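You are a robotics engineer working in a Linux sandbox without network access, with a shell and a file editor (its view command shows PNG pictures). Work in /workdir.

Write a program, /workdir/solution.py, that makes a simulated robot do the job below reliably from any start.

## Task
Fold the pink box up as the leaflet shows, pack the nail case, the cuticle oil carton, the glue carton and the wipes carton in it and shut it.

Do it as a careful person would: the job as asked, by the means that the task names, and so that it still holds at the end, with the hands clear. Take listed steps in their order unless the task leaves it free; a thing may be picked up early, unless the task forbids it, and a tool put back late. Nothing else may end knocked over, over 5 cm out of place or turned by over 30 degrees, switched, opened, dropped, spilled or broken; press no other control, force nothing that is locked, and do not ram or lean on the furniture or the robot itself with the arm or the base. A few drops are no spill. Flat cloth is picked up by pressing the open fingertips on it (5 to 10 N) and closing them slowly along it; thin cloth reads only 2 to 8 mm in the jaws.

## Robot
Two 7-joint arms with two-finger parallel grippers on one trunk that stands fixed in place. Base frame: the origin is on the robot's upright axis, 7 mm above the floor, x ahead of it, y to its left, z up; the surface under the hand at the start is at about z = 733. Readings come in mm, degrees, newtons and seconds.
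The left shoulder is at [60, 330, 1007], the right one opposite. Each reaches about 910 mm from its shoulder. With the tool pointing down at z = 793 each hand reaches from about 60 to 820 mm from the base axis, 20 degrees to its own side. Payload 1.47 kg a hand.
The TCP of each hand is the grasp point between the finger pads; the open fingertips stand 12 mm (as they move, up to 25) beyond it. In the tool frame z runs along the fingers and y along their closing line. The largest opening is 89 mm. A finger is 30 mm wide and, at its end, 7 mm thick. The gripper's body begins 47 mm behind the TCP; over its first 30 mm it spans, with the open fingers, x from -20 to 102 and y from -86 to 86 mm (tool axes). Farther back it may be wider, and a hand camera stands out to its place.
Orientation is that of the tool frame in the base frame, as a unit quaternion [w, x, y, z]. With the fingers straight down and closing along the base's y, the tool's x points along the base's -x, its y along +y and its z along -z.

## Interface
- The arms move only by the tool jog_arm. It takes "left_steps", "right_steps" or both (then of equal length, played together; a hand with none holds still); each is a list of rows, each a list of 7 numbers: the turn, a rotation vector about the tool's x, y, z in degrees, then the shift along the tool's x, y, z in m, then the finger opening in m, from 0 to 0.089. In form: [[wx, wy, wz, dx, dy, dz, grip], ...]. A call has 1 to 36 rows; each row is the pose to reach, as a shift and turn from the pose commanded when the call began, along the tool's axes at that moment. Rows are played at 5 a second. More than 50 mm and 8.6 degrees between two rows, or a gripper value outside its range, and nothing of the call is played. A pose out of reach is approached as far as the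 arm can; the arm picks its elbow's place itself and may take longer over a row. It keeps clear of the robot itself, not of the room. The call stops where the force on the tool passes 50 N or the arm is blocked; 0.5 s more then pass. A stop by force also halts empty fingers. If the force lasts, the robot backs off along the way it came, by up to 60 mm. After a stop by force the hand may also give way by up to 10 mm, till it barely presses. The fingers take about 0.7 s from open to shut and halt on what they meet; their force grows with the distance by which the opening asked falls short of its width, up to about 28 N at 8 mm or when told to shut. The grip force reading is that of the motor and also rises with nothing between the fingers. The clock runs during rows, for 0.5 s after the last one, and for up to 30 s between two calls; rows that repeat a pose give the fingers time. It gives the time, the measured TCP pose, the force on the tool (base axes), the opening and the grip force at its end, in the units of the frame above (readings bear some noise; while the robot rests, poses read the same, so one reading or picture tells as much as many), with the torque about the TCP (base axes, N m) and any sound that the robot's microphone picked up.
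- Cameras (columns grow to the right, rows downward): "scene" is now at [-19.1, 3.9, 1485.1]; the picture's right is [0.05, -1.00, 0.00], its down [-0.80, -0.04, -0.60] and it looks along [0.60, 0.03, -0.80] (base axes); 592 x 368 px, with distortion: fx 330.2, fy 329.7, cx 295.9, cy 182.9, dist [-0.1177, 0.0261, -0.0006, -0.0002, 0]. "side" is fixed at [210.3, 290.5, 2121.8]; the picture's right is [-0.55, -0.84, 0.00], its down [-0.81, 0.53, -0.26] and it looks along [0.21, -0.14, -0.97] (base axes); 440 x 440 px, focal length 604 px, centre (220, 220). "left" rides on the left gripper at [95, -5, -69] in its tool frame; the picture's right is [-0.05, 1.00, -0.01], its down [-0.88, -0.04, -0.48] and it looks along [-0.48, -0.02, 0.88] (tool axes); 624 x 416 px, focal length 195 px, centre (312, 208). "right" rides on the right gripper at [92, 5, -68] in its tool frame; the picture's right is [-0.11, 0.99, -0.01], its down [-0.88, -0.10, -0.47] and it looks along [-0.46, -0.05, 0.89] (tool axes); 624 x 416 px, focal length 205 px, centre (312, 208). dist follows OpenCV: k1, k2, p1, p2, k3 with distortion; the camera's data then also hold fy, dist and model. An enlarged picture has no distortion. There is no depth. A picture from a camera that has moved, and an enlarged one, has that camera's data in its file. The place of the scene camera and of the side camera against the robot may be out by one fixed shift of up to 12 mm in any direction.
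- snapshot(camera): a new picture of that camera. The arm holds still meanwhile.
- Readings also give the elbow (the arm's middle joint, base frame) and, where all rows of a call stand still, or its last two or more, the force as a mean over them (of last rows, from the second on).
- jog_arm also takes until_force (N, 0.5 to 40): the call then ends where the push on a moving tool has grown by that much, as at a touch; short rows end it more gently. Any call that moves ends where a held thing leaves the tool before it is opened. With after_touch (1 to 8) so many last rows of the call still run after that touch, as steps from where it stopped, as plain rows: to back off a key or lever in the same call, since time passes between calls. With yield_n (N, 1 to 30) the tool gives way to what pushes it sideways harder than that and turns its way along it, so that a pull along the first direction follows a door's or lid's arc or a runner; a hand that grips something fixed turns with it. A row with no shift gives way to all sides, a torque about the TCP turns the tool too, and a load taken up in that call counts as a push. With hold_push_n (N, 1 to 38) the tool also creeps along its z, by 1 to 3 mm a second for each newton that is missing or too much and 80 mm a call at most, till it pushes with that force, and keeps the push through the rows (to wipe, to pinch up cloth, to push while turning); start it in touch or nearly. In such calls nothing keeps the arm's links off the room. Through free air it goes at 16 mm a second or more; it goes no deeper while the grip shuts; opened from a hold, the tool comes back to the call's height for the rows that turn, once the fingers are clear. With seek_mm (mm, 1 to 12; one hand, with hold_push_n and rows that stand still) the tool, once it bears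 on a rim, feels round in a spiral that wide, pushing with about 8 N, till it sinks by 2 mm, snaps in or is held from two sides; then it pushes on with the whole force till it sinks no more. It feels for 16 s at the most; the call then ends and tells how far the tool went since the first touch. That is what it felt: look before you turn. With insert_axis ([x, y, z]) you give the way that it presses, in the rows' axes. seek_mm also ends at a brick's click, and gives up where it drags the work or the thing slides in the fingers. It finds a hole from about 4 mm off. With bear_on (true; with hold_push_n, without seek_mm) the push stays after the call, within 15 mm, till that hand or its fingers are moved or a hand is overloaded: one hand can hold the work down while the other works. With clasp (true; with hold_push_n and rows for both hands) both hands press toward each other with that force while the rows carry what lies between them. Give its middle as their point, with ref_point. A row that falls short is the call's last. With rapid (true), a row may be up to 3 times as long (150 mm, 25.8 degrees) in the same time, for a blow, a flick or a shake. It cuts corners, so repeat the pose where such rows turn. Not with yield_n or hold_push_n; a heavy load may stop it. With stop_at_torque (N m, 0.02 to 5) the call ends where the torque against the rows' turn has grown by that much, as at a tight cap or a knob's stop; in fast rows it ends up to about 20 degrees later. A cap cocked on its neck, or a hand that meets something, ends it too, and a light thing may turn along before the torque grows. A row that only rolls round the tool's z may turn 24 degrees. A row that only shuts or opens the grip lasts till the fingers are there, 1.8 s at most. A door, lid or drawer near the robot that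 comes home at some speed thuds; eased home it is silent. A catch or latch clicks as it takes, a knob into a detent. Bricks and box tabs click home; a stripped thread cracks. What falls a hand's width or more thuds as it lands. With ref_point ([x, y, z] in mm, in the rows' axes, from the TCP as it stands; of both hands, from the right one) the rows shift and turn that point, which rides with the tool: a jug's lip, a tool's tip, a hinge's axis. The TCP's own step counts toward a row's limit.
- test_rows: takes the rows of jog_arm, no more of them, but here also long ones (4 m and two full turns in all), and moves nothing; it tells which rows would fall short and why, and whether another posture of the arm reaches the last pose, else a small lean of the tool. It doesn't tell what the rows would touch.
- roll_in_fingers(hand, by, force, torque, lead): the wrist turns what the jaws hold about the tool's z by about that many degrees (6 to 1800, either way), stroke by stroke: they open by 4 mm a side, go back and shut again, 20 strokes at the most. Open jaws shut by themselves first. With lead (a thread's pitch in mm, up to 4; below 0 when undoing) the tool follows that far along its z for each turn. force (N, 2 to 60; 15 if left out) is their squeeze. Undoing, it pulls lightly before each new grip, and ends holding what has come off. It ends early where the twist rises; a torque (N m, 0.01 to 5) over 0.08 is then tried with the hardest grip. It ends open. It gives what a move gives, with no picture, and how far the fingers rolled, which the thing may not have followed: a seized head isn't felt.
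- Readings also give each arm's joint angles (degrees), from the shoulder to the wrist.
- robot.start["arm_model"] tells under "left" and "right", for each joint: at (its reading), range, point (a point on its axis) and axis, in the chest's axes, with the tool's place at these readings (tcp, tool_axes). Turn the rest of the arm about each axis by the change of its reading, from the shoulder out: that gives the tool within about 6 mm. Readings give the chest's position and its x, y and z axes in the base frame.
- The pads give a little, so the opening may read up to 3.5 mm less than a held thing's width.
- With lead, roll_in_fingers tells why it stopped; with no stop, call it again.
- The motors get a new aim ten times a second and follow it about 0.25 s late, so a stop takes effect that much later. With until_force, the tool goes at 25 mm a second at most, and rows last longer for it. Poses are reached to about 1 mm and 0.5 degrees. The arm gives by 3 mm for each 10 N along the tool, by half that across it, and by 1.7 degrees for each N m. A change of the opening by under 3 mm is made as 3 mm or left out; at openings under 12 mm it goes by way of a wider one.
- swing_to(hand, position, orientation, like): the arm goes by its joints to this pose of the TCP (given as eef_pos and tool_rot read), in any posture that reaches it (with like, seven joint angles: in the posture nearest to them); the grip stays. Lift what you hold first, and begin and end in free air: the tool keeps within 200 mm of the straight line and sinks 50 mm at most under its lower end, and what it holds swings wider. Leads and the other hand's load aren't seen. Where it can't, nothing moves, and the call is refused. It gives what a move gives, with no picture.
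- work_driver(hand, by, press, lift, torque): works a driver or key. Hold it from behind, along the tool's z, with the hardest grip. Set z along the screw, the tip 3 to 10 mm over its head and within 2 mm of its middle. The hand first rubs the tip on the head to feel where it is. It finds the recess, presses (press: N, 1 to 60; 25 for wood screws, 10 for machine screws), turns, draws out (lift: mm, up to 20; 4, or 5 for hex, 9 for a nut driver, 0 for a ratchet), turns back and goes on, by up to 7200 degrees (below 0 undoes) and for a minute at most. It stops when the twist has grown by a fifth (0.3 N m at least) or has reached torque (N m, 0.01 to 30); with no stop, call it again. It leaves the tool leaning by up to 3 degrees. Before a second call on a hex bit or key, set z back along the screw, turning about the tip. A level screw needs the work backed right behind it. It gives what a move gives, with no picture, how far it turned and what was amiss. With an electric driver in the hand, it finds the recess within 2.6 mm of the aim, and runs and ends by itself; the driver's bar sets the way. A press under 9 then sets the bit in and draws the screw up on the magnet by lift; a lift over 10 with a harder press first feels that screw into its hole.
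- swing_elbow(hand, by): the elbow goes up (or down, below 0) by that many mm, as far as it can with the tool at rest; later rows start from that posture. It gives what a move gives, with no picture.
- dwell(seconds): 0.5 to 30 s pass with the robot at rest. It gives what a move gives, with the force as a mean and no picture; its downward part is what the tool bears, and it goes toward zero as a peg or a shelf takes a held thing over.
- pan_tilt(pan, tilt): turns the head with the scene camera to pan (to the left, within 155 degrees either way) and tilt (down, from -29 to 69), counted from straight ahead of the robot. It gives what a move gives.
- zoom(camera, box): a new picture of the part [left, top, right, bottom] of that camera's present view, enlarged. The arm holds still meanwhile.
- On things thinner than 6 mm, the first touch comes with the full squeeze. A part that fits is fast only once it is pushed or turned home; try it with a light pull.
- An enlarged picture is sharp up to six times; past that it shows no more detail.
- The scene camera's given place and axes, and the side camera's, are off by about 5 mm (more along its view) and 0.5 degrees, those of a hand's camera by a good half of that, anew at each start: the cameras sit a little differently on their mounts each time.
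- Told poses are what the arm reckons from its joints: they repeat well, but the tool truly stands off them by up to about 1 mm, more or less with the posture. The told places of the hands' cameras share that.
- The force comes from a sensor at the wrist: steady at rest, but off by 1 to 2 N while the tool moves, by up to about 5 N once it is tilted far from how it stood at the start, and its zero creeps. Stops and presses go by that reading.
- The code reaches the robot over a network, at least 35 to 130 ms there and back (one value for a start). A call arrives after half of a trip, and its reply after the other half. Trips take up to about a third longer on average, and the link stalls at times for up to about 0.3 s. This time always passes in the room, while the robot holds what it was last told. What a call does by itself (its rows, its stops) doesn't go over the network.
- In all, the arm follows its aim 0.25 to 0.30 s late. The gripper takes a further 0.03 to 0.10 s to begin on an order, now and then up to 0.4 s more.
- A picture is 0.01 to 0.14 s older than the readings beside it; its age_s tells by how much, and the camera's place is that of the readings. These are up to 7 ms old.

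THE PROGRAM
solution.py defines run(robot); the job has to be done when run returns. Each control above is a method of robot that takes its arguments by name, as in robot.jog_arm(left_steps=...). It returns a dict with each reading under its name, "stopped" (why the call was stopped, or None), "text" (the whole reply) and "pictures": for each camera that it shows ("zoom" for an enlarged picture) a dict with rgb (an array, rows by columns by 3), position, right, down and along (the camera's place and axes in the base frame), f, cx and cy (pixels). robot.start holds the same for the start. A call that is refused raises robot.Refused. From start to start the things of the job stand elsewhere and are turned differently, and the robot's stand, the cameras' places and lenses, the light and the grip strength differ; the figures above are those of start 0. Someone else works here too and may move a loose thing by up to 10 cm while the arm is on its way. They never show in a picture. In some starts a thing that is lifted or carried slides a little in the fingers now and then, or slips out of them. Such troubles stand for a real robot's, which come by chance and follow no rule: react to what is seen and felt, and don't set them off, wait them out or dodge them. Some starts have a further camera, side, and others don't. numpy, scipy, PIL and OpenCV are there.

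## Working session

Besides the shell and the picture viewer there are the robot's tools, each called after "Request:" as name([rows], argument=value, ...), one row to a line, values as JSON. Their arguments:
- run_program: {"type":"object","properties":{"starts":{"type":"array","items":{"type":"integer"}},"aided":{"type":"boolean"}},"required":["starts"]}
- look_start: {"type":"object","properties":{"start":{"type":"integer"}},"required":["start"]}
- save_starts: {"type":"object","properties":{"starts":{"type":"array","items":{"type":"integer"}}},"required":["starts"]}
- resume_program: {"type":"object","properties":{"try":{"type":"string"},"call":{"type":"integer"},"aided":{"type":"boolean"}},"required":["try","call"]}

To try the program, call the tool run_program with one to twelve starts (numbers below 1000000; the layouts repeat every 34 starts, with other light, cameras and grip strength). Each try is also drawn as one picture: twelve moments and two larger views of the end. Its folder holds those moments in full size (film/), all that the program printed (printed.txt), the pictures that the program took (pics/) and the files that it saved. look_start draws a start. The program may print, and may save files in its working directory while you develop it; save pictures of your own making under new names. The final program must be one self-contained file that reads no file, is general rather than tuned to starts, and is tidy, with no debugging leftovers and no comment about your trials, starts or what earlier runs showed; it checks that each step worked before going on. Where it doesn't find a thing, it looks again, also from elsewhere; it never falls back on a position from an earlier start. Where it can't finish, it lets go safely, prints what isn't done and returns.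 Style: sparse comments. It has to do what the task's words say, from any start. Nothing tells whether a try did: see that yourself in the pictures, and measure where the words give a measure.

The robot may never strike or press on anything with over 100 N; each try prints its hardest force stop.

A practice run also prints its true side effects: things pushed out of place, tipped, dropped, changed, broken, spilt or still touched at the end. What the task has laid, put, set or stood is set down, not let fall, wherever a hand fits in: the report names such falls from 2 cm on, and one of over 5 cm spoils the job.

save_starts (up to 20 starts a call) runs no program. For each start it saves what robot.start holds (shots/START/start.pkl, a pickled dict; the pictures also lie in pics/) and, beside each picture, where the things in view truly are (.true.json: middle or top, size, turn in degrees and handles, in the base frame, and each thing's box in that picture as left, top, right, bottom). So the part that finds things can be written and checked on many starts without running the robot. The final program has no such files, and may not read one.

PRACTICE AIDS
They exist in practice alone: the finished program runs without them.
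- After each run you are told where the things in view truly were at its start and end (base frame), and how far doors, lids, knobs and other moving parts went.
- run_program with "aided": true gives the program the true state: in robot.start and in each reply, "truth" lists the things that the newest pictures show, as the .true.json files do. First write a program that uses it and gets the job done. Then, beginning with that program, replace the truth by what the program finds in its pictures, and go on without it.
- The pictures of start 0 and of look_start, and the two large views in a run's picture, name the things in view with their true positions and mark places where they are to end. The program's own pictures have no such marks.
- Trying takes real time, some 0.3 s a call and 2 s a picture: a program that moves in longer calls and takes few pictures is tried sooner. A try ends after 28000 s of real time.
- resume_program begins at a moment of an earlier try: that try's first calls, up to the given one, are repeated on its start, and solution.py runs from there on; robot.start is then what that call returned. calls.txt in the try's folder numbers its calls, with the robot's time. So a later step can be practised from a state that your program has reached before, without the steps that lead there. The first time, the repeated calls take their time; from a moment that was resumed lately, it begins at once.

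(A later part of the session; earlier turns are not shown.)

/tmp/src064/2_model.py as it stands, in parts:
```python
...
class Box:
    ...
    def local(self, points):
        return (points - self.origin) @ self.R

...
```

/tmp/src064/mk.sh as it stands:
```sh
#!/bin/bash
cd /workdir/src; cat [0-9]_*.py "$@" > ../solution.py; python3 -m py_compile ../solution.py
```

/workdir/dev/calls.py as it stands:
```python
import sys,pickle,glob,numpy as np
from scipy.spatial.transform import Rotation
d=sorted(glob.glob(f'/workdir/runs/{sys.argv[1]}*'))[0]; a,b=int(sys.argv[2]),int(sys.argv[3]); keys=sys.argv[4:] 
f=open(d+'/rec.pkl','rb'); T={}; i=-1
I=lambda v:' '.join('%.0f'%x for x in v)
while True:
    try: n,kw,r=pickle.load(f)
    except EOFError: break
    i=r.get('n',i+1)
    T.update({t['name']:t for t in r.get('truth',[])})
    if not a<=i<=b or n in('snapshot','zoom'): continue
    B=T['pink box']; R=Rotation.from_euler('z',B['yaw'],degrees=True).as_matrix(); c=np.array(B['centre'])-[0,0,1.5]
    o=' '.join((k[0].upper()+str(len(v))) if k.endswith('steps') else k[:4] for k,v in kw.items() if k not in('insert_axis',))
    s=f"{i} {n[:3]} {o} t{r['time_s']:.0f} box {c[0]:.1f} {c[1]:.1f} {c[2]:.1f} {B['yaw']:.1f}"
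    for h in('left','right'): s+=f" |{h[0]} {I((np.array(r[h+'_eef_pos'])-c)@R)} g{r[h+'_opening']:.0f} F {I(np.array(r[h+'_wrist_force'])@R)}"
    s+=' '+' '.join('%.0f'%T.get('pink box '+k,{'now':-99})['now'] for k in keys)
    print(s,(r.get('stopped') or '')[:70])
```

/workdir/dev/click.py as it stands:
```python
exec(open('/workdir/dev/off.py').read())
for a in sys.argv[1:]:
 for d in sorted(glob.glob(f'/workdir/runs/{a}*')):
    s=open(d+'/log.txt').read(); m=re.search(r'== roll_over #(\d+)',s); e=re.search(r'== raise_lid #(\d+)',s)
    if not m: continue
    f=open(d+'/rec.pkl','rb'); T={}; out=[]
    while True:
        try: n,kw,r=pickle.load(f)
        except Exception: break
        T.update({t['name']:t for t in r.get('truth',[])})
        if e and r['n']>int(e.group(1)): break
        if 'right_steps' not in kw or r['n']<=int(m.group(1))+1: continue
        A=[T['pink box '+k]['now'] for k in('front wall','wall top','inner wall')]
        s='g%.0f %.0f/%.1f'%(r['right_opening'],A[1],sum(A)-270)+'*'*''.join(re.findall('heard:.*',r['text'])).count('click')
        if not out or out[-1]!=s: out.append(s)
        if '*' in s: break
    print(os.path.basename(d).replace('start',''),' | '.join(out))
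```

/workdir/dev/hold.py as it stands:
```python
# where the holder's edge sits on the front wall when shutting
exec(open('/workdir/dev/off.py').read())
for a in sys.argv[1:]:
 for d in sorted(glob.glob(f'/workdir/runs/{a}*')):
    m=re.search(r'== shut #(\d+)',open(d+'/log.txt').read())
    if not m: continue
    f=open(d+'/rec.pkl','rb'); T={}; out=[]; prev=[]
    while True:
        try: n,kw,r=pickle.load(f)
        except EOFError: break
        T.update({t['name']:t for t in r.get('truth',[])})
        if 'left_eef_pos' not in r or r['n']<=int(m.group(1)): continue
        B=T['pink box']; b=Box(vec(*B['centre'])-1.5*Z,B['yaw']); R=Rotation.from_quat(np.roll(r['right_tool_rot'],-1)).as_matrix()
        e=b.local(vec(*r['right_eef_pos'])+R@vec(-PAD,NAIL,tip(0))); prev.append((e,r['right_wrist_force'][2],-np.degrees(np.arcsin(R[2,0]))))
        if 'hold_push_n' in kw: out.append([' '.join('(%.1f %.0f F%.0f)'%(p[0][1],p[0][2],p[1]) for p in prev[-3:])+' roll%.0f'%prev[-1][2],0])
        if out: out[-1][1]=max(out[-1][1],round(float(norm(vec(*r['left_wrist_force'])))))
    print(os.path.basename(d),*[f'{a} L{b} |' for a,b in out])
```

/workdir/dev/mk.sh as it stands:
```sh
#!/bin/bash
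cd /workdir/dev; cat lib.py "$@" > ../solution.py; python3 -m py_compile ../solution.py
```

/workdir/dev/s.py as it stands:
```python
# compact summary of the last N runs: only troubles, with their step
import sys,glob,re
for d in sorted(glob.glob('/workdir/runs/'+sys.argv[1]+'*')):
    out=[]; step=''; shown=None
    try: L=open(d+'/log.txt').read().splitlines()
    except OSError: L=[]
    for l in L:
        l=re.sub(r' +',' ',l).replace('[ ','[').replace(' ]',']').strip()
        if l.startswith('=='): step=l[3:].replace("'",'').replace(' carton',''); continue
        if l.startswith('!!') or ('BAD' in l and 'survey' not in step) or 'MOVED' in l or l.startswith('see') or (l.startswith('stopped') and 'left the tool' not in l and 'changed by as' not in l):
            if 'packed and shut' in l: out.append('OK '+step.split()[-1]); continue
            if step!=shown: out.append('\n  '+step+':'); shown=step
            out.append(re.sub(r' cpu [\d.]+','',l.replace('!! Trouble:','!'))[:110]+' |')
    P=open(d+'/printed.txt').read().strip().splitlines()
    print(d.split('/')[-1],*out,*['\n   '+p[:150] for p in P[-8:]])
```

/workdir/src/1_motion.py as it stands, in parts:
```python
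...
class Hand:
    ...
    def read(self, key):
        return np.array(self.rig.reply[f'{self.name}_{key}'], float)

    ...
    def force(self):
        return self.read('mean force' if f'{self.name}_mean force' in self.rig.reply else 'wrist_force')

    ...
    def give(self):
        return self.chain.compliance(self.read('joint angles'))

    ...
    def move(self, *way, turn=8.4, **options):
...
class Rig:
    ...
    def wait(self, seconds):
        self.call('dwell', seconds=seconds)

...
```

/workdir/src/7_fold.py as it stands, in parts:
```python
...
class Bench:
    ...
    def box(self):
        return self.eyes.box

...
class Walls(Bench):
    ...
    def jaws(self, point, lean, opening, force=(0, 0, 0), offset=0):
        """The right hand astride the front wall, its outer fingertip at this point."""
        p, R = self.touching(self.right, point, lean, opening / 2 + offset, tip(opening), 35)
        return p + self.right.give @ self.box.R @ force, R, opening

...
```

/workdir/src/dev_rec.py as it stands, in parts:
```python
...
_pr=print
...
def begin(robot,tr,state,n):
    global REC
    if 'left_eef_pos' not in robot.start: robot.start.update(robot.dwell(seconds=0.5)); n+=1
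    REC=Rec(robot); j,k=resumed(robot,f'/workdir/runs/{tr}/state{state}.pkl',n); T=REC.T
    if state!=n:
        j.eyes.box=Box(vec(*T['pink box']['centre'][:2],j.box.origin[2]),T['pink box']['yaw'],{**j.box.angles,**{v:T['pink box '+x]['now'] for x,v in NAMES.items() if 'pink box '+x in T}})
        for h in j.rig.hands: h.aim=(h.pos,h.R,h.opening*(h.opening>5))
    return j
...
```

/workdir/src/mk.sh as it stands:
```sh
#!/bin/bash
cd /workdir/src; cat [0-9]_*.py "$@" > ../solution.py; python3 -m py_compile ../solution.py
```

```bash
cd /workdir; python3 dev/s.py 073; python3 dev/click.py 073 | cut -c1-200; python3 dev/hold.py 073
```

```text
073_start71 OK t640
073_start72 OK t627
073_start73 OK t648
073_start75 OK t643
073_start90 
  roll_over #161 t277: ! the inner wall does not go down | 
  pack[nail case] #292 t514: ! a finger met something above the nail case | OK t699
073_start92 
  shut #374 t585 498 222 -4: ! the lid jams | OK t686
073_start93 OK t646
073_start95 OK t646
073_71 g35 97/-34.7 | g18 78/-12.8 | g10 70/0.1 | g10 71/0.1 | g10 80/0.0 | g10 80/0.0**
073_72 g37 96/-37.5 | g21 82/-15.5 | g9 70/0.1 | g9 71/0.2 | g9 72/0.1 | g9 72/0.2 | g29 74/-1.5 | g0 74/-1.5 | g0 81/-1.5**
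073_73 g34 97/-33.4 | g9 71/0.2 | g9 71/0.0 | g9 74/0.1 | g9 75/0.1 | g29 76/-1.6 | g0 76/-1.5 | g0 81/-1.4**
073_75 g35 73/-34.2 | g9 71/0.3 | g9 71/0.2 | g9 73/0.1 | g9 73/0.3 | g29 74/-1.5 | g0 74/-1.5 | g0 81/-1.4**
073_90 g54 90/-80.7 | g53 94/-75.8 | g53 95/-76.0 | g52 94/-74.6 | g52 93/-71.6 | g41 57/-47.6 | g18 75/-11.6 | g10 71/0.5 | g38 76/-1.5 | g50 76/-1.4 | g50 77/-1.4 | g50 77/-1.5 | g89 78/-1.5 | g33 8
073_92 g40 64/-44.0 | g9 70/0.5 | g9 70/0.1 | g9 69/0.0 | g9 70/0.1 | g29 71/-1.5 | g0 72/-1.5 | g0 80/-1.5**
073_93 g52 92/-70.2 | g50 91/-66.0 | g22 80/-15.1 | g9 70/0.0 | g9 70/0.1 | g9 70/0.0 | g9 71/0.1 | g29 72/-1.5 | g0 72/-1.6 | g0 81/-1.4**
073_95 g34 82/-32.7 | g9 70/0.5 | g9 70/0.1 | g9 71/0.1 | g29 71/-1.5 | g0 72/-1.5 | g0 81/-1.5**
073_start71 (-89.1 48 F6) (-88.8 47 F23) (-88.0 47 F33) roll-1 L8 |
073_start72 (-90.6 51 F10) (-90.3 49 F28) (-89.6 49 F33) roll-1 L9 |
073_start73 (-87.4 50 F9) (-86.7 49 F25) (-86.3 48 F33) roll-1 L7 |
073_start75 (-88.4 51 F9) (-87.1 50 F27) (-87.1 49 F32) roll-1 L10 |
073_start90 (-89.0 51 F10) (-87.7 49 F29) (-87.6 49 F33) roll-1 L9 |
073_start92 (-89.2 50 F11) (-88.1 50 F29) (-88.0 50 F32) roll-1 L15 | (-86.0 51 F11) (-85.1 50 F29) (-85.0 49 F33) roll-1 L9 |
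073_start93 (-89.4 51 F11) (-88.3 50 F29) (-88.4 50 F33) roll-1 L9 |
073_start95 (-88.7 50 F9) (-88.1 49 F25) (-87.6 49 F32) roll-1 L10 |
```

```bash
cd /workdir; K="'front wall' 'wall top' 'inner wall'"; for s in 71 92 93 95; do n=$(grep -o 'roll_over #[0-9]*' runs/073_start$s/log.txt | cut -d'#' -f2); echo == $s; eval python3 dev/calls.py 073_start$s $((n+1)) $((n+11)) $K | sed 's/box [0-9.]* [0-9.]* [0-9.]* [-0-9.]* |l[^|]*//' | cut -c1-120; done; echo == 90; eval python3 dev/calls.py 073_start90 162 200 $K | sed 's/box [0-9.]* [0-9.]* [0-9.]* [-0-9.]* |l[^|]*//' | grep ' R' | cut -c1-120
```

```text
== 71
175 jog R15 t292 |r -1 -63 74 g89 F -0 -2 -1 90 42 1 
176 jog R26 t299 |r -1 -76 31 g35 F 2 -2 0 88 97 50 
177 jog R4 t301 |r -1 -84 32 g18 F -3 -4 2 89 78 90 
178 jog R5 t303 |r -1 -88 32 g10 F -1 3 2 90 70 110 
179 jog R3 t304 |r -1 -88 32 g10 F -3 -3 2 90 71 110 
180 jog R6 t306 |r -1 -88 29 g10 F -2 -3 21 90 80 100 
181 jog R4 t308 |r -1 -88 29 g10 F -3 -1 1 90 80 100 
182 jog R6 t310 |r -1 -87 87 g30 F 0 0 0 90 80 99 
183 jog R4 t312 |r -1 -168 150 g30 F 0 0 0 90 80 99 
== 92
171 jog R15 t286 |r 0 -63 71 g89 F 0 -3 -1 88 44 2 
172 jog R27 t293 |r -6 -76 33 g40 F 3 -2 1 85 64 77 
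173 jog R3 t294 |r -5 -87 32 g9 F -2 -12 4 90 70 110 
174 jog R4 t296 |r -5 -88 32 g9 F 4 5 -4 90 70 111 
175 jog R7 t298 |r -5 -88 32 g9 F 3 3 19 90 69 111 
176 jog R5 t299 |r -5 -88 32 g9 F 1 -1 1 90 70 110 
177 jog R6 t301 |r -6 -89 88 g29 F -0 -0 0 90 71 107 
178 jog R4 t303 |r -6 -87 86 g0 F -0 -0 0 90 72 107 
179 jog R14 t306 |r -7 -87 107 g0 F -0 -0 0 90 80 99 
180 jog R4 t308 |r 1 -171 149 g0 F -0 -0 0 90 80 99 
== 93
175 jog R16 t283 |r -0 -62 73 g89 F 1 -3 -2 90 43 2 
176 jog R28 t290 |r -7 -70 45 g52 F 5 3 8 86 92 22 
177 jog R2 t291 |r -8 -71 42 g50 F 3 1 7 86 91 28 
178 jog R3 t293 |r -8 -82 32 g22 F -3 -11 3 90 80 85 
179 jog R7 t295 |r -7 -89 33 g9 F 2 8 -0 90 70 110 
180 jog R4 t296 |r -7 -88 33 g9 F 2 -3 -1 90 70 110 
181 jog R7 t298 |r -6 -88 33 g9 F 2 -2 19 90 70 110 
182 jog R5 t300 |r -6 -88 33 g9 F -0 -2 0 90 71 109 
183 jog R6 t302 |r -8 -87 90 g29 F 0 0 -0 90 72 107 
184 jog R4 t303 |r -8 -84 89 g0 F 0 -0 0 90 72 107 
185 jog R14 t306 |r -7 -84 109 g0 F 0 -0 -0 90 81 98 
== 95
189 jog R15 t315 |r -1 -64 74 g89 F -1 -3 -2 89 42 1 
190 jog R26 t321 |r -0 -77 32 g34 F 2 -2 1 89 82 66 
191 jog R4 t323 |r 0 -88 32 g9 F -1 -14 4 90 70 110 
192 jog R3 t324 |r 0 -88 32 g9 F 1 -1 0 90 70 110 
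193 jog R5 t326 |r 0 -89 32 g9 F 2 2 23 90 70 110 
194 jog R4 t327 |r 0 -89 32 g9 F 2 1 0 90 71 109 
195 jog R6 t329 |r 0 -89 87 g29 F 0 -0 0 90 71 107 
196 jog R4 t330 |r -1 -87 86 g0 F 0 -0 0 90 72 107 
197 jog R12 t334 |r -1 -87 106 g0 F 0 -0 0 90 81 98 
198 jog R4 t335 |r -0 -171 150 g0 F 0 -0 0 90 81 98 
== 90
162 jog R15 t282 |r -1 -62 71 g89 F -0 -4 -2 90 44 2 
163 jog R28 t288 |r -11 -69 50 g54 F 2 -0 12 86 90 13 
164 jog R2 t290 |r -11 -69 45 g53 F 2 -1 10 87 94 13 
165 jog R3 t291 |r -11 -69 45 g53 F 2 3 10 86 95 13 
166 jog R2 t292 |r -10 -70 44 g52 F 1 5 10 86 94 15 
167 jog R3 t293 |r -10 -70 42 g52 F 1 9 7 86 93 19 
168 jog R3 t295 |r -11 -76 31 g41 F -5 -1 2 85 57 81 
169 jog R3 t296 |r -10 -84 32 g18 F -5 -5 3 89 75 94 
170 jog R5 t298 |r -9 -88 32 g10 F -1 -11 0 90 71 109 
171 jog R6 t301 |r -13 -81 91 g38 F -1 -0 0 90 76 103 
172 jog R2 t303 |r -13 -80 91 g50 F -0 -0 0 90 76 102 
173 jog R6 t305 |r -46 -81 153 g50 F -0 0 0 90 77 102 
178 jog R4 t313 |r 15 -188 110 g50 F 0 -0 -0 90 77 102 
186 jog R18 t325 |r -1 -63 73 g89 F -0 -2 -0 90 78 101 
187 jog R28 t331 |r -14 -77 36 g33 F -1 -4 3 90 81 98 
188 jog R5 t333 |r -14 -88 35 g10 F -1 -3 1 90 82 98 
189 jog R3 t334 |r -14 -88 35 g10 F 2 5 -3 90 82 98 
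190 jog R7 t336 |r -14 -88 35 g10 F 0 2 20 90 82 98 
191 jog R5 t338 |r -14 -88 35 g10 F -1 -2 1 90 82 98 
192 jog R6 t340 |r -12 -91 91 g29 F -0 -0 -0 90 82 97 
193 jog R4 t341 |r -1 -173 150 g29 F -0 -0 -0 90 82 97 
```

```bash
cd /workdir && sed -n '/== shut/,$p' runs/073_start92/log.txt | cut -c1-160; python3 dev/calls.py 073_start92 385 430 'back wall' 'lid' 'lid flap' 'left lid wing' 'right lid wing' 'left side' 'right side' | cut -c1-170 | sed 's/box [0-9.]* [0-9.]* [0-9.]* //'
```

```text
== shut #374 t585 498 222 -4
!! Trouble: the lid jams
 look#407 [ 0.   1.2 -1.8] 0.6 moved 1 sup 0.59 cpu 4.1 BW=48/47 LID=40/39
== park #434 t686
!! The box is folded, packed and shut.
385 jog R3 hold bear t599 -5.0 |l 50 113 396 g30 F 0 -0 0 |r 50 -105 68 g0 F -1 -3 32 35 -1 52 90 91 90 90 
386 jog L7 t602 -5.0 |l -17 269 221 g89 F 1 -0 -2 |r 50 -104 68 g0 F -1 -3 32 35 -1 52 90 91 90 90 
387 jog L7 t605 -5.0 |l -17 241 151 g89 F 1 -1 -2 |r 50 -104 68 g0 F -1 -3 32 35 -1 52 90 91 90 90 
388 jog L29 t612 -5.0 |l -17 -58 133 g89 F 1 -1 1 |r 50 -104 68 g0 F -1 -3 32 35 56 52 90 91 90 90 
389 jog L3 t613 -5.0 |l -17 -47 126 g90 F -1 -2 3 |r 50 -104 68 g0 F -1 -3 32 35 60 50 90 91 90 90 
390 jog L2 t614 -5.0 |l -17 -41 118 g90 F -0 -3 4 |r 50 -104 68 g0 F -1 -3 32 35 65 63 90 91 90 90 
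391 jog L3 t615 -5.0 |l -17 -35 110 g90 F -2 -4 6 |r 50 -104 68 g0 F -1 -2 32 35 66 80 90 91 90 90 
392 jog L3 t616 -5.0 |l -17 -24 102 g88 F -2 -6 7 |r 50 -104 68 g0 F -1 -3 32 35 66 104 90 91 90 90 
393 jog L2 t617 -5.0 |l -17 -25 104 g88 F -1 -4 5 |r 50 -104 68 g0 F -1 -2 32 35 67 104 89 91 90 90 
394 jog L1 t618 -5.0 |l -17 -26 102 g88 F -0 -4 5 |r 50 -104 68 g0 F -1 -3 32 35 69 106 89 91 90 90 
395 jog L2 t619 -5.0 |l -17 -25 96 g88 F -0 -5 4 |r 50 -104 68 g0 F -1 -3 32 35 71 110 89 90 90 90 
396 jog L2 t620 -5.0 |l -17 -26 90 g88 F -4 -8 12 |r 50 -104 68 g0 F -1 -2 32 35 74 112 89 90 90 90 
397 jog L2 t621 -5.0 |l -17 -26 90 g88 F 1 -4 4 |r 51 -104 68 g0 F -1 -2 32 35 74 111 89 90 90 90 
398 jog L6 t623 -5.0 |l -19 -24 159 g89 F 0 -1 0 |r 51 -104 68 g0 F -1 -3 33 35 55 63 89 90 90 90 
399 jog R6 t625 -5.0 |l -18 -25 158 g89 F -0 -1 0 |r 51 -105 77 g0 F 0 1 -0 35 55 63 89 90 90 90 
400 jog R2 t626 -5.0 |l -18 -25 158 g89 F 0 -0 0 |r 51 -105 77 g0 F 0 -0 -0 35 55 63 89 90 90 90 
401 jog R5 t627 -5.0 |l -18 -25 158 g89 F 0 -0 0 |r 51 -132 139 g0 F -0 -0 -0 35 55 63 89 90 90 90 
402 jog L8 t630 -5.0 |l 51 113 396 g89 F 1 -0 0 |r 52 -131 139 g0 F 0 0 -0 35 55 63 89 90 90 90 
403 swi hand posi orie like t632 -5.0 |l 51 113 398 g89 F 0 0 0 |r 52 -131 139 g0 F 0 0 -1 35 55 63 89 90 90 90 
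404 jog L10 R10 t636 -5.0 |l 51 113 396 g89 F 0 -0 -0 |r 96 -385 396 g0 F 0 -0 -0 47 39 63 89 90 90 90 
408 jog R13 t644 -5.0 |l 52 112 396 g89 F 0 -0 0 |r 51 -103 98 g0 F -0 0 -1 47 39 63 89 90 90 90 
412 jog R10 t647 -5.0 |l 52 112 396 g89 F 0 -0 0 |r 51 -102 70 g0 F 0 -1 11 47 39 63 89 90 90 90 
413 jog R4 t648 -5.0 |l 51 112 396 g89 F 0 -0 0 |r 51 -102 68 g0 F -1 -2 29 47 39 63 89 90 90 90 
414 jog R3 hold bear t650 -5.0 |l 51 112 396 g89 F 0 -0 0 |r 51 -102 68 g0 F -2 -4 33 47 39 63 89 90 90 90 
415 jog L9 t652 -5.0 |l -17 136 208 g89 F 1 -1 -1 |r 51 -103 68 g0 F -2 -4 33 47 39 63 89 90 90 90 
416 jog L17 t657 -5.0 |l -16 -60 132 g89 F -0 -1 1 |r 51 -103 68 g0 F -2 -4 33 47 64 63 89 90 90 90 
417 jog L3 t658 -5.0 |l -15 -46 126 g89 F 1 -1 1 |r 51 -103 68 g0 F -2 -4 33 47 65 63 89 90 90 90 
418 jog L2 t659 -5.0 |l -16 -42 117 g89 F 0 -1 1 |r 51 -103 68 g0 F -1 -4 33 47 65 63 89 90 90 90 
419 jog L3 t660 -5.0 |l -15 -34 110 g90 F -0 -3 3 |r 51 -103 68 g0 F -1 -4 32 47 65 75 89 90 90 90 
420 jog L3 t662 -5.0 |l -15 -24 103 g90 F -2 -4 8 |r 51 -103 68 g0 F -1 -3 32 47 65 98 89 90 90 90 
421 jog L2 t663 -5.0 |l -15 -25 104 g89 F -1 -3 5 |r 51 -103 68 g0 F -1 -3 32 47 66 101 89 90 90 90 
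422 jog L1 t664 -5.0 |l -15 -25 102 g89 F -0 -4 5 |r 51 -103 68 g0 F -1 -4 33 47 68 103 89 90 90 90 
423 jog L2 t664 -5.0 |l -15 -25 96 g88 F -1 -4 5 |r 51 -103 68 g0 F -1 -4 33 47 71 108 89 89 90 90 
424 jog L2 t666 -5.0 |l -15 -26 89 g88 F -1 -7 7 |r 51 -103 68 g0 F -1 -3 32 47 74 111 88 89 90 90 
425 jog L2 t667 -5.0 |l -15 -29 80 g88 F -1 -6 7 |r 51 -102 68 g0 F -1 -3 32 47 78 111 88 89 90 90 
426 jog L2 t668 -5.0 |l -15 -31 74 g88 F 0 -6 6 |r 51 -102 68 g0 F -1 -3 32 47 80 110 88 89 90 90 
427 jog L8 t670 -5.0 |l -15 -39 61 g90 F -1 -2 4 |r 51 -102 68 g0 F -1 -3 32 47 92 86 88 89 90 90 
428 jog L15 t673 -5.0 |l -16 61 159 g89 F 0 -1 0 |r 51 -102 68 g0 F -1 -3 32 87 92 86 88 89 90 90 
429 jog R6 t675 -5.0 |l -16 61 159 g89 F 0 -1 0 |r 52 -101 77 g0 F 0 0 -0 87 92 86 88 89 90 90 
430 jog R7 t677 -5.0 |l -16 61 159 g89 F 0 -1 0 |r 2 -189 149 g0 F 0 0 0 87 92 86 88 89 90 90 
```

```bash
cd /workdir && cat src/rs.sh; ls runs/073_start93/state1[5-9]* runs/073_start92/state1[5-9]* runs/073_start95/state1[5-9]*; cat > src/dev_e.py <<'E'

def run(robot):
    j=begin(robot,'073_start93',174,180); hand=j.right; K=('front wall','wall top','inner wall')
    def s(m): _pr(m,np.round(j.box.local(hand.pos),1),'g%.1f/%.0f'%(hand.opening,hand.read('gripper_force')),np.round(hand.force@j.box.R),[REC.T['pink box '+x]['now'] for x in K],j.rig.clicks)
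    hand.aim=(hand.pos-hand.give@hand.force,hand.R,0)
    j.rig.wait(8); s('start'); gap=hand.opening
    for f in (15,25,33):
        hand.move(5,j.jaws((0,-93,4),0,10,(0,-8,-f))[:1],()); s(f)
    hand.move((None,None,13),(),()); s('open')
    hand.move(6,(hand.pos,),(),(None,None,30),(),15,(hand.pos+55*Z,)); s('off')
E
src/mk.sh dev_rec.py dev_e.py
```

```text
#!/bin/bash
# rs.sh TRY CALL [steps]: logging build that resumes
/workdir/src/mk.sh dev_rec.py; echo "RESUME=('$1',$2); UPTO=${3:-None}" >> /workdir/solution.py
runs/073_start92/state170.pkl
runs/073_start92/state183.pkl
runs/073_start93/state174.pkl
runs/073_start93/state189.pkl
runs/073_start95/state152.pkl
runs/073_start95/state161.pkl
runs/073_start95/state188.pkl
```

Request:
resume_program(try="073_start93", call=180, aided=true)

```text
start 93: the program crashed; ended at 311 s after 5 calls; force stops 0; side effects: order box is still touched; picture: runs/074_start93/film.png
truly, at the start (base frame, mm): pink box middle [544.0, 410.0, 733.0], turned -8.0 degrees; nail case middle [692.0, 55.0, 745.0], turned 180.0 degrees; pink box inside top [545.0, 412.0, 735.0], turned -8.0 degrees; cuticle oil carton middle [647.0, -7.0, 748.0], turned -64.0 degrees; glue carton middle [587.0, -26.0, 746.0], turned -134.0 degrees; wipes carton middle [528.0, -84.0, 745.0], turned 122.0 degrees; order tray middle [621.0, -4.0, 736.0], turned -147.0 degrees; pink box left front ear middle [418.0, 309.0, 733.0], turned to -0.0 degrees (shut 90.0, open 0.0); pink box inner wall middle [520.0, 242.0, 733.0], turned to 0.0 degrees (shut 90.0, open 0.0); pink box wall top middle [524.0, 268.0, 733.0], turned to -0.0 degrees (shut 90.0, open 0.0); pink box front wall middle [528.0, 295.0, 733.0], turned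 to -0.0 degrees (shut 90.0, open 0.0); pink box left side middle [435.0, 426.0, 733.0], turned to 0.0 degrees (shut 90.0, open 0.0); pink box right front ear middle [637.0, 278.0, 733.0], turned to -0.0 degrees (shut 90.0, open 0.0); pink box left back ear middle [451.0, 540.0, 733.0], turned to 0.0 degrees (shut 90.0, open 0.0)
truly, at the end (base frame, mm): pink box middle [534.0, 325.0, 733.0], turned -2.0 degrees; nail case middle [692.0, 55.0, 745.0], turned 180.0 degrees; pink box inside top [534.0, 327.0, 735.0], turned -2.0 degrees; cuticle oil carton middle [647.0, -7.0, 748.0], turned -64.0 degrees; glue carton middle [587.0, -26.0, 746.0], turned -134.0 degrees; wipes carton middle [528.0, -84.0, 745.0], turned 122.0 degrees; pink box inner wall middle [531.0, 241.0, 760.0], turned to 105.4 degrees (shut 90.0, open 0.0); pink box front wall middle [531.0, 234.0, 757.0], turned to 89.7 degrees (shut 90.0, open 0.0); pink box wall top middle [531.0, 237.0, 782.0], turned to 73.4 degrees (shut 90.0, open 0.0); pink box left front ear middle [474.0, 239.0, 757.0], turned to 89.6 degrees (shut 90.0, open 0.0); pink box right front ear middle [589.0, 235.0, 758.0], turned to 89.6 degrees (shut 90.0, open 0.0); pink box back wall middle [537.0, 441.0, 733.0], turned to 0.0 degrees (shut 90.0, open 0.0); pink box left back ear middle [477.0, 415.0, 757.0], turned to 90.7 degrees (shut 90.0, open 0.0); pink box right back ear middle [596.0, 411.0, 757.0], turned to 91.0 degrees (shut 90.0, open 0.0); pink box left side middle [447.0, 328.0, 757.0], turned to 89.9 degrees (shut 90.0, open 0.0); pink box right side middle [620.0, 323.0, 757.0], turned to 89.6 degrees (shut 90.0, open 0.0)
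truly, parts that move: pink box left front ear turns from 90 (shut) to 0 (open) degrees: -0 at the start, -45.2 to 160.1 on the way, 89.6 at the end; pink box inner wall turns from 90 (shut) to 0 (open) degrees: 0 at the start, 0 to 110 on the way, 105.4 at the end; pink box wall top turns from 90 (shut) to 0 (open) degrees: -0 at the start, -0.1 to 91.7 on the way, 73.4 at the end; pink box front wall turns from 90 (shut) to 0 (open) degrees: -0 at the start, -0.2 to 90.3 on the way, 89.7 at the end; pink box left side turns from 90 (shut) to 0 (open) degrees: 0 at the start, 0 to 150.8 on the way, 89.9 at the end; pink box right front ear turns from 90 (shut) to 0 (open) degrees: -0 at the start, -44.6 to 159.8 on the way, 89.6 at the end; pink box left back ear turns from 90 (shut) to 0 (open) degrees: 0 at the start, -45.1 to 159.2 on the way, 90.7 at the end; pink box right side turns from 90 (shut) to 0 (open) degrees: 0 at the start, 0 to 150.9 on the way, 89.6 at the end
start [ -7.2 -87.3  33.2] g9.2/28 [ 2. -3. -2.] [90.0, 70.4, 109.7] 0
15 [ -7.3 -87.7  33.2] g9.2/28 [ 5. 11. 10.] [89.9, 70.1, 110.0] 0
25 [ -7.3 -87.8  33.2] g9.5/28 [ 5. 11. 19.] [89.9, 70.5, 109.6] 0
33 [ -7.3 -87.9  32.9] g9.5/28 [ 7. 13. 25.] [89.8, 72.2, 107.9] 0
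Traceback (most recent call last):
  File "solution.py", line 1817, in run
    hand.move((None,None,13),(),()); s('open')
    ~~~~~~~~~^^^^^^^^^^^^^^^^^^^^^^
  File "solution.py", line 220, in move
    return self.rig.play({self: poses[1:]}, **options)
           ~~~~~~~~~~~~~^^^^^^^^^^^^^^^^^^^^^^^^^^^^^^
  File "solution.py", line 342, in play
    raise Failed(f'the {hand.name} arm fell short')
<run_path>.Failed: the right arm fell short
```

```bash
cd /workdir && wc -l src/*.py && cat src/mk.sh && cat src/1_motion.py
```

```text
  367 src/1_motion.py
  111 src/2_model.py
  164 src/3_vision.py
   85 src/4_eyes.py
  113 src/5_table.py
   83 src/6_items.py
  411 src/7_fold.py
  361 src/8_lid.py
   42 src/9_run.py
   10 src/dev_e.py
   71 src/dev_rec.py
 1818 total
#!/bin/bash
cd /workdir/src; cat [0-9]_*.py "$@" > ../solution.py; python3 -m py_compile ../solution.py
"""Fold the post box as the leaflet shows, pack the four items and shut it.

Lengths are in mm, angles in degrees and forces in N. The box frame has its origin on the
table under the middle of the base, u towards the far side wall and v towards the lid.
"""
import contextlib
import itertools
import re

import cv2
import numpy as np
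from scipy import ndimage, optimize
from scipy.spatial.transform import Rotation

X, Y, Z = np.eye(3)
OPEN = 88.8
PAD = 15.0
NAIL = 4.2
WRIST = 245.0


class Failed(Exception):
    """A step did not work."""


def vec(*values):
    return np.array(values, float)


def norm(v):
    return np.linalg.norm(v, axis=-1)


def unit(v):
    return v / norm(v)[..., None]


def sincos(angle):
    return np.sin(np.radians(angle)), np.cos(np.radians(angle))


def heading(v):
    return np.degrees(np.arctan2(v[1], v[0]))


def wrap(angle, period=360):
    return (angle + period / 2) % period - period / 2


def rotvec(degrees):
    return cv2.Rodrigues(np.radians(degrees))[0]


def rot(axis, angle):
    return rotvec(unit(axis) * angle)


def turn_between(a, b):
    return Rotation.from_matrix(a.T @ b).as_rotvec(degrees=True)


def frame(z, x):
    z = unit(z)
    x = unit(x - z * (x @ z))
    return np.column_stack([x, np.cross(z, x), z])


def grid(a, b):
    return np.stack(np.meshgrid(a, b, indexing='ij'), -1).astype(float)


def lifted(points, z):
    points = np.asarray(points, float)
    return np.concatenate([points, np.full(points.shape[:-1] + (1,), z)], -1)


def tip(opening):
    """How far the fingertips stand beyond the TCP."""
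    return np.sqrt(55 ** 2 - (opening / 2 - 9) ** 2) - 29.9


def between(last, point, step, turn=8.4, least=1):
    """Even steps from a pose to a waypoint."""
    p, R, opening = (old if new is None else new for old, new in itertools.zip_longest(last, point))
    spin = turn_between(last[1], R)
    count = int(np.ceil(max(norm(p - last[0]) / step, norm(spin) / turn, least) - 1e-6))
    before = last[2] if min(last[2], opening) >= 12 else opening
    return [(last[0] + k * (p - last[0]), last[1] @ rotvec(k * spin), before + k * (opening - before))
            for k in np.arange(1, count + 1) / count]


# ---------------------------------------------------------------- arms

class Chain:
    """Kinematics of one arm."""

    GAINS = vec(1500, 1500, 1000, 1000, 1000, 800, 800)

    def __init__(self, start, name):
        model = start['arm_model'][name]
        chest, origin = np.array(start['chest axes']).T, vec(*start['chest position'])
        self.zero = vec(*model['at'])
        self.low, self.high = np.array(model['range']).T
        self.points = np.array(model['point']) @ chest.T + origin
        self.axes = unit(np.array(model['axis']) @ chest.T)
        self.tcp = chest @ model['tcp'] + origin
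        self.tool = Rotation.from_matrix(chest @ np.array(model['tool_axes']).T).as_matrix()
        self.shoulder = vec(*self.points[0, :2], self.points[1, 2])

    def forward(self, joints):
        R, shift, points, axes = np.eye(3), np.zeros(3), [], []
        for point, axis, angle in zip(self.points, self.axes, joints - self.zero):
            points.append(R @ point + shift)
            axes.append(R @ axis)
            R = R @ rotvec(axis * angle)
            shift = points[-1] - R @ point
        return R @ self.tcp + shift, R @ self.tool, np.array(points), np.array(axes)

    def descend(self, p, R, joints):
        for k in range(60):
            p0, R0, points, axes = self.forward(joints)
            error = np.r_[(p - p0) / 300, np.radians(R0 @ turn_between(R0, R))]
            J = np.vstack([np.cross(axes, p0 - points).T / 300, axes.T])
            inverse = J.T @ np.linalg.inv(J @ J.T + (1e-4 + 0.02 * error @ error) * np.eye(6))
            elbow_up = np.eye(7)[2] * np.radians(-0.2 * joints[2]) * (k < 50)
            step = inverse @ (error - J @ elbow_up) + elbow_up
            if norm(error) < 1e-3 and abs(step).max() < 2e-3:
                break
            joints = joints + np.degrees(step) * min(1, 0.4 / abs(step).max())
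            joints = np.clip(joints, self.low + 2, self.high - 2)
        return 1000 * norm(error) + abs(joints[2]) + 0.2 * abs(joints[4]), joints

    def solve(self, p, R):
        """Joint angles of the elbow-up posture at this pose."""
        base = heading(p - WRIST * R[:, 2] - self.shoulder) * self.axes[0, 2]
        tries = [self.descend(p, R, vec(base, 10, 0, 80, 0, 70, roll)) for roll in (0, -120, 120)]
        return min(tries, key=lambda t: t[0])[1]

    def stretch(self, p, R):
        """By how much the pose is beyond easy reach; below 0 within it."""
        arm = p - WRIST * R[:, 2] - self.shoulder
        return np.hypot(arm @ R[:, 2], norm(np.cross(arm, R[:, 2])) - 76) - 635

    def ease(self, p, R, *rest):
        """Lean the hand about its fingertips until the pose is within reach."""
        axis = np.cross(R[:, 2], p - WRIST * R[:, 2] - self.shoulder)
        for lean in range(41):
            leant = rot(axis, lean) @ R
            moved = p + 22 * (R - leant)[:, 2]
            if self.stretch(moved, leant) < 0:
                break
        return (moved, leant, *rest)

    def compliance(self, joints):
        """How far the fingertips give for each newton."""
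        p, R, points, axes = self.forward(joints)
        J = np.cross(axes, p + 20 * R[:, 2] - points).T
        return J @ np.diag(0.001 / self.GAINS) @ J.T + R @ np.diag([0.15, 0.15, 0.3]) @ R.T


class Hand:
    """One arm.

    A waypoint is (position, orientation, opening); what is left out stays as it is.
    A bare number between waypoints sets the length of the rows that follow.
    """

    def __init__(self, rig, name):
        self.rig, self.name = rig, name
        self.chain = Chain(rig.reply, name)
        self.aim = (self.pos, self.R, self.opening)
        self.press, self.loaded = None, False

    def read(self, key):
        return np.array(self.rig.reply[f'{self.name}_{key}'], float)

    @property
    def pos(self):
        return self.read('eef_pos')

    @property
    def R(self):
        return Rotation.from_quat(np.roll(self.read('tool_rot'), -1)).as_matrix()

    @property
    def opening(self):
        return float(self.read('opening'))

    @property
    def force(self):
        return self.read('mean force' if f'{self.name}_mean force' in self.rig.reply else 'wrist_force')

    @property
    def give(self):
        return self.chain.compliance(self.read('joint angles'))

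    def spheres(self):
        """The arm's rough shape, as rows of centre and radius."""
        joints = self.chain.forward(self.read('joint angles'))[2]
        p, (x, y, z), half = self.pos, self.R.T, self.opening / 2
        links = [(joints[0], joints[3], 70), (joints[3], joints[5], 70), (p - 90 * z, p - 260 * z, 50)]
        links += [(p + s * (half + 6) * y + 6 * z, p + s * (half + 18) * y - 45 * z, 19) for s in (-1, 1)]
        return np.vstack([lifted(np.linspace(a, b, 7), radius) for a, b, radius in links])

    def sync(self):
        self.aim = (self.pos, self.R, self.aim[2])

    def miss(self):
        """How far the hand is from its aim, beyond what its load explains."""
        off, turned = self.pos - self.aim[0], 1.6 * turn_between(self.aim[1], self.R)
        return max(min(norm(off), norm(off - self.give @ self.force)), norm(turned)) - norm(self.force)

    def move(self, *way, turn=8.4, **options):
        poses, step = [self.aim], 40
        for point in way:
            if np.isscalar(point):
                step = point
            else:
                poses += between(poses[-1], point, step, turn)
        return self.rig.play({self: poses[1:]}, **options)

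    def shift(self, by, step=25, **options):
        return self.move(step, (self.aim[0] + by,), **options)

    def route(self, p, R, opening=None):
        """A straight way to the pose that rolls the wrist within its range."""
        if norm(turn_between(self.aim[1], R)) < 60:
            return [(p, R, opening)]
        now, goal = self.read('joint angles'), self.chain.solve(p, R)
        halfway = self.chain.forward((now + goal) / 2)[1]
        halfway = frame(self.aim[1][:, 2] + R[:, 2], halfway[:, 0])
        return [((self.aim[0] + p) / 2, halfway, opening), (p, R, opening)]

    def fly(self, p, R, opening=None, over=0, **options):
        """Rise to the height `over`, cross and come down to the pose."""
        here = self.aim[0]
        way = [(vec(*here[:2], over),)] * int(here[2] < over - 1)
        way += self.route(vec(*p[:2], max(p[2], over)), R, opening)
        way = [(vec(*w[0][:2], max(w[0][2], over)), *w[1:]) for w in way]
        return self.move(*way, *[(), 25, (p,)] * int(p[2] < over - 1), **options)

    def swing(self, p, R):
        self.rig.call('swing_to', hand=self.name, position=p.tolist(),
                      orientation=np.roll(Rotation.from_matrix(R).as_quat(), 1).tolist(),
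                      like=self.chain.solve(p, R).tolist())
        self.sync()

    def bear_on(self, p, R, force):
        press = self.give @ Z * -force
        self.move(15, (p + 8 * Z, R), (), 3, (p,), (), (p + press / 3,))
        if self.force[2] < force / 10:
            raise Failed('the finger that is to hold the box has missed it')
        self.press = press
        self.move(5, (p + press,))
        self.move((), (), (), hold_push_n=force, bear_on=True, insert_axis=(-Z @ self.aim[1]).tolist())
        if self.force[2] < force / 2:
            self.press = None
            raise Failed('the finger that is to hold the box has slid off it')

    def let_go(self):
        if self.press is not None:
            press, self.press = self.press, None
            self.aim = (self.pos + press, *self.aim[1:])
            self.move(8, (self.pos - 0.1 * press,), (self.pos - 0.1 * press + 10 * Z,))
            self.sync()

    def release(self):
        self.loaded = False
        self.move(2, (self.aim[0] + 0.8 * Z,), (None, None, self.opening + 10), ())

    def meet_edge(self, p, out, push, depth):
        """Land beside a flat edge and push against it; tell how far from p it was felt.

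        Where no table lies beside the edge, the finger goes `depth` below the table's level.
        """
        beside = p + 5 * out
        self.move(15, (beside + 8 * Z,), (beside + 4 * Z,))
        idle = self.force
        for below in (1, 2.2, 3.4):
            self.move(2, (beside - below * Z,))
            landed = self.force[2] - idle[2] > 1.5
            if landed:
                break
        else:
            self.move(2, (beside - depth * Z,))
        give = self.give
        self.shift(-7.5 * out, 3)
        for _ in range(9):
            force = self.force - idle
            if force @ out > 0.88 * push:
                return self.aim[0] + give @ force - p
            if (p - self.pos) @ out > 13:
                break
            rise = (force[2] - 2.5) * landed
            change = give @ (out * max(1.3 * (force @ out - push), -9) + Z * rise)
            self.shift(vec(*change[:2], min(change[2], give[2, 2] * rise)), 3)
        raise Failed("the card's edge was not felt")


class Rig:
    """The robot, its latest readings and its two hands."""

    def __init__(self, robot):
        self.robot, self.reply = robot, robot.start
        self.left, self.right = self.hands = Hand(self, 'left'), Hand(self, 'right')
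        self.clicks = 0

    def ask(self, control, **arguments):
        try:
            return getattr(self.robot, control)(**arguments)
        except self.robot.Refused as refusal:
            raise Failed(refusal) from None

    def call(self, control, **arguments):
        self.reply = self.ask(control, **arguments)
        self.clicks += ''.join(re.findall('heard:.*', self.reply['text'])).count('click')
        return self.reply['stopped']

    def wait(self, seconds):
        self.call('dwell', seconds=seconds)

    def play(self, poses, **options):
        """Play poses for one or both hands; tell whether a touch ended them."""
        total, done = max(map(len, poses.values())), 0
        while done < total:
            count, steps = min(36, total - done), {}
            for hand, rows in poses.items():
                p0, R0, _ = hand.aim
                rows = [rows[min(k, len(rows) - 1)] for k in range(done, done + count)]
                steps[hand.name + '_steps'] = [
                    np.r_[turn_between(R0, R), (p - p0) @ R0 / 1000, np.clip(opening, 0, 89) / 1000].tolist()
                    for p, R, opening in rows]
                hand.aim = rows[-1]
            why = self.call('jog_arm', **steps, **options)
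            slipped = why and 'left the tool' in why
            for hand in poses:
                if why or 'hold_push_n' in options:
                    hand.sync()
                elif (miss := hand.miss()) > 2:
                    hand.sync()
                    if miss > 12:
                        raise Failed(f'the {hand.name} arm fell short')
                if hand.loaded and (slipped or hand.read('gripper_force') < 2):
                    hand.loaded = False
                    raise Failed('the item slipped out of the fingers')
            if slipped:
                row = re.search(r'row (\d+)', why)
                count = max(1, int(row.group(1)) - 1) if row else 1
            elif why and 'until_force' in options and 'its limit' not in why:
                return True
            elif why:
                raise Failed(why)
            done += count
        return False

    def together(self, *ways):
        """Move both hands so that they pass their waypoints at the same times."""
        poses, steps = {hand: [] for hand in self.hands}, (40, 40)
        for points in itertools.zip_longest(*ways, fillvalue=()):
            if np.isscalar(points[0]):
                steps = points
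                continue
            legs = [([hand.aim, *poses[hand]][-1], *leg) for hand, *leg in zip(self.hands, points, steps)]
            count = max(len(between(*leg)) for leg in legs)
            for hand, leg in zip(self.hands, legs):
                poses[hand] += between(*leg, least=count)
        self.play(poses)
```

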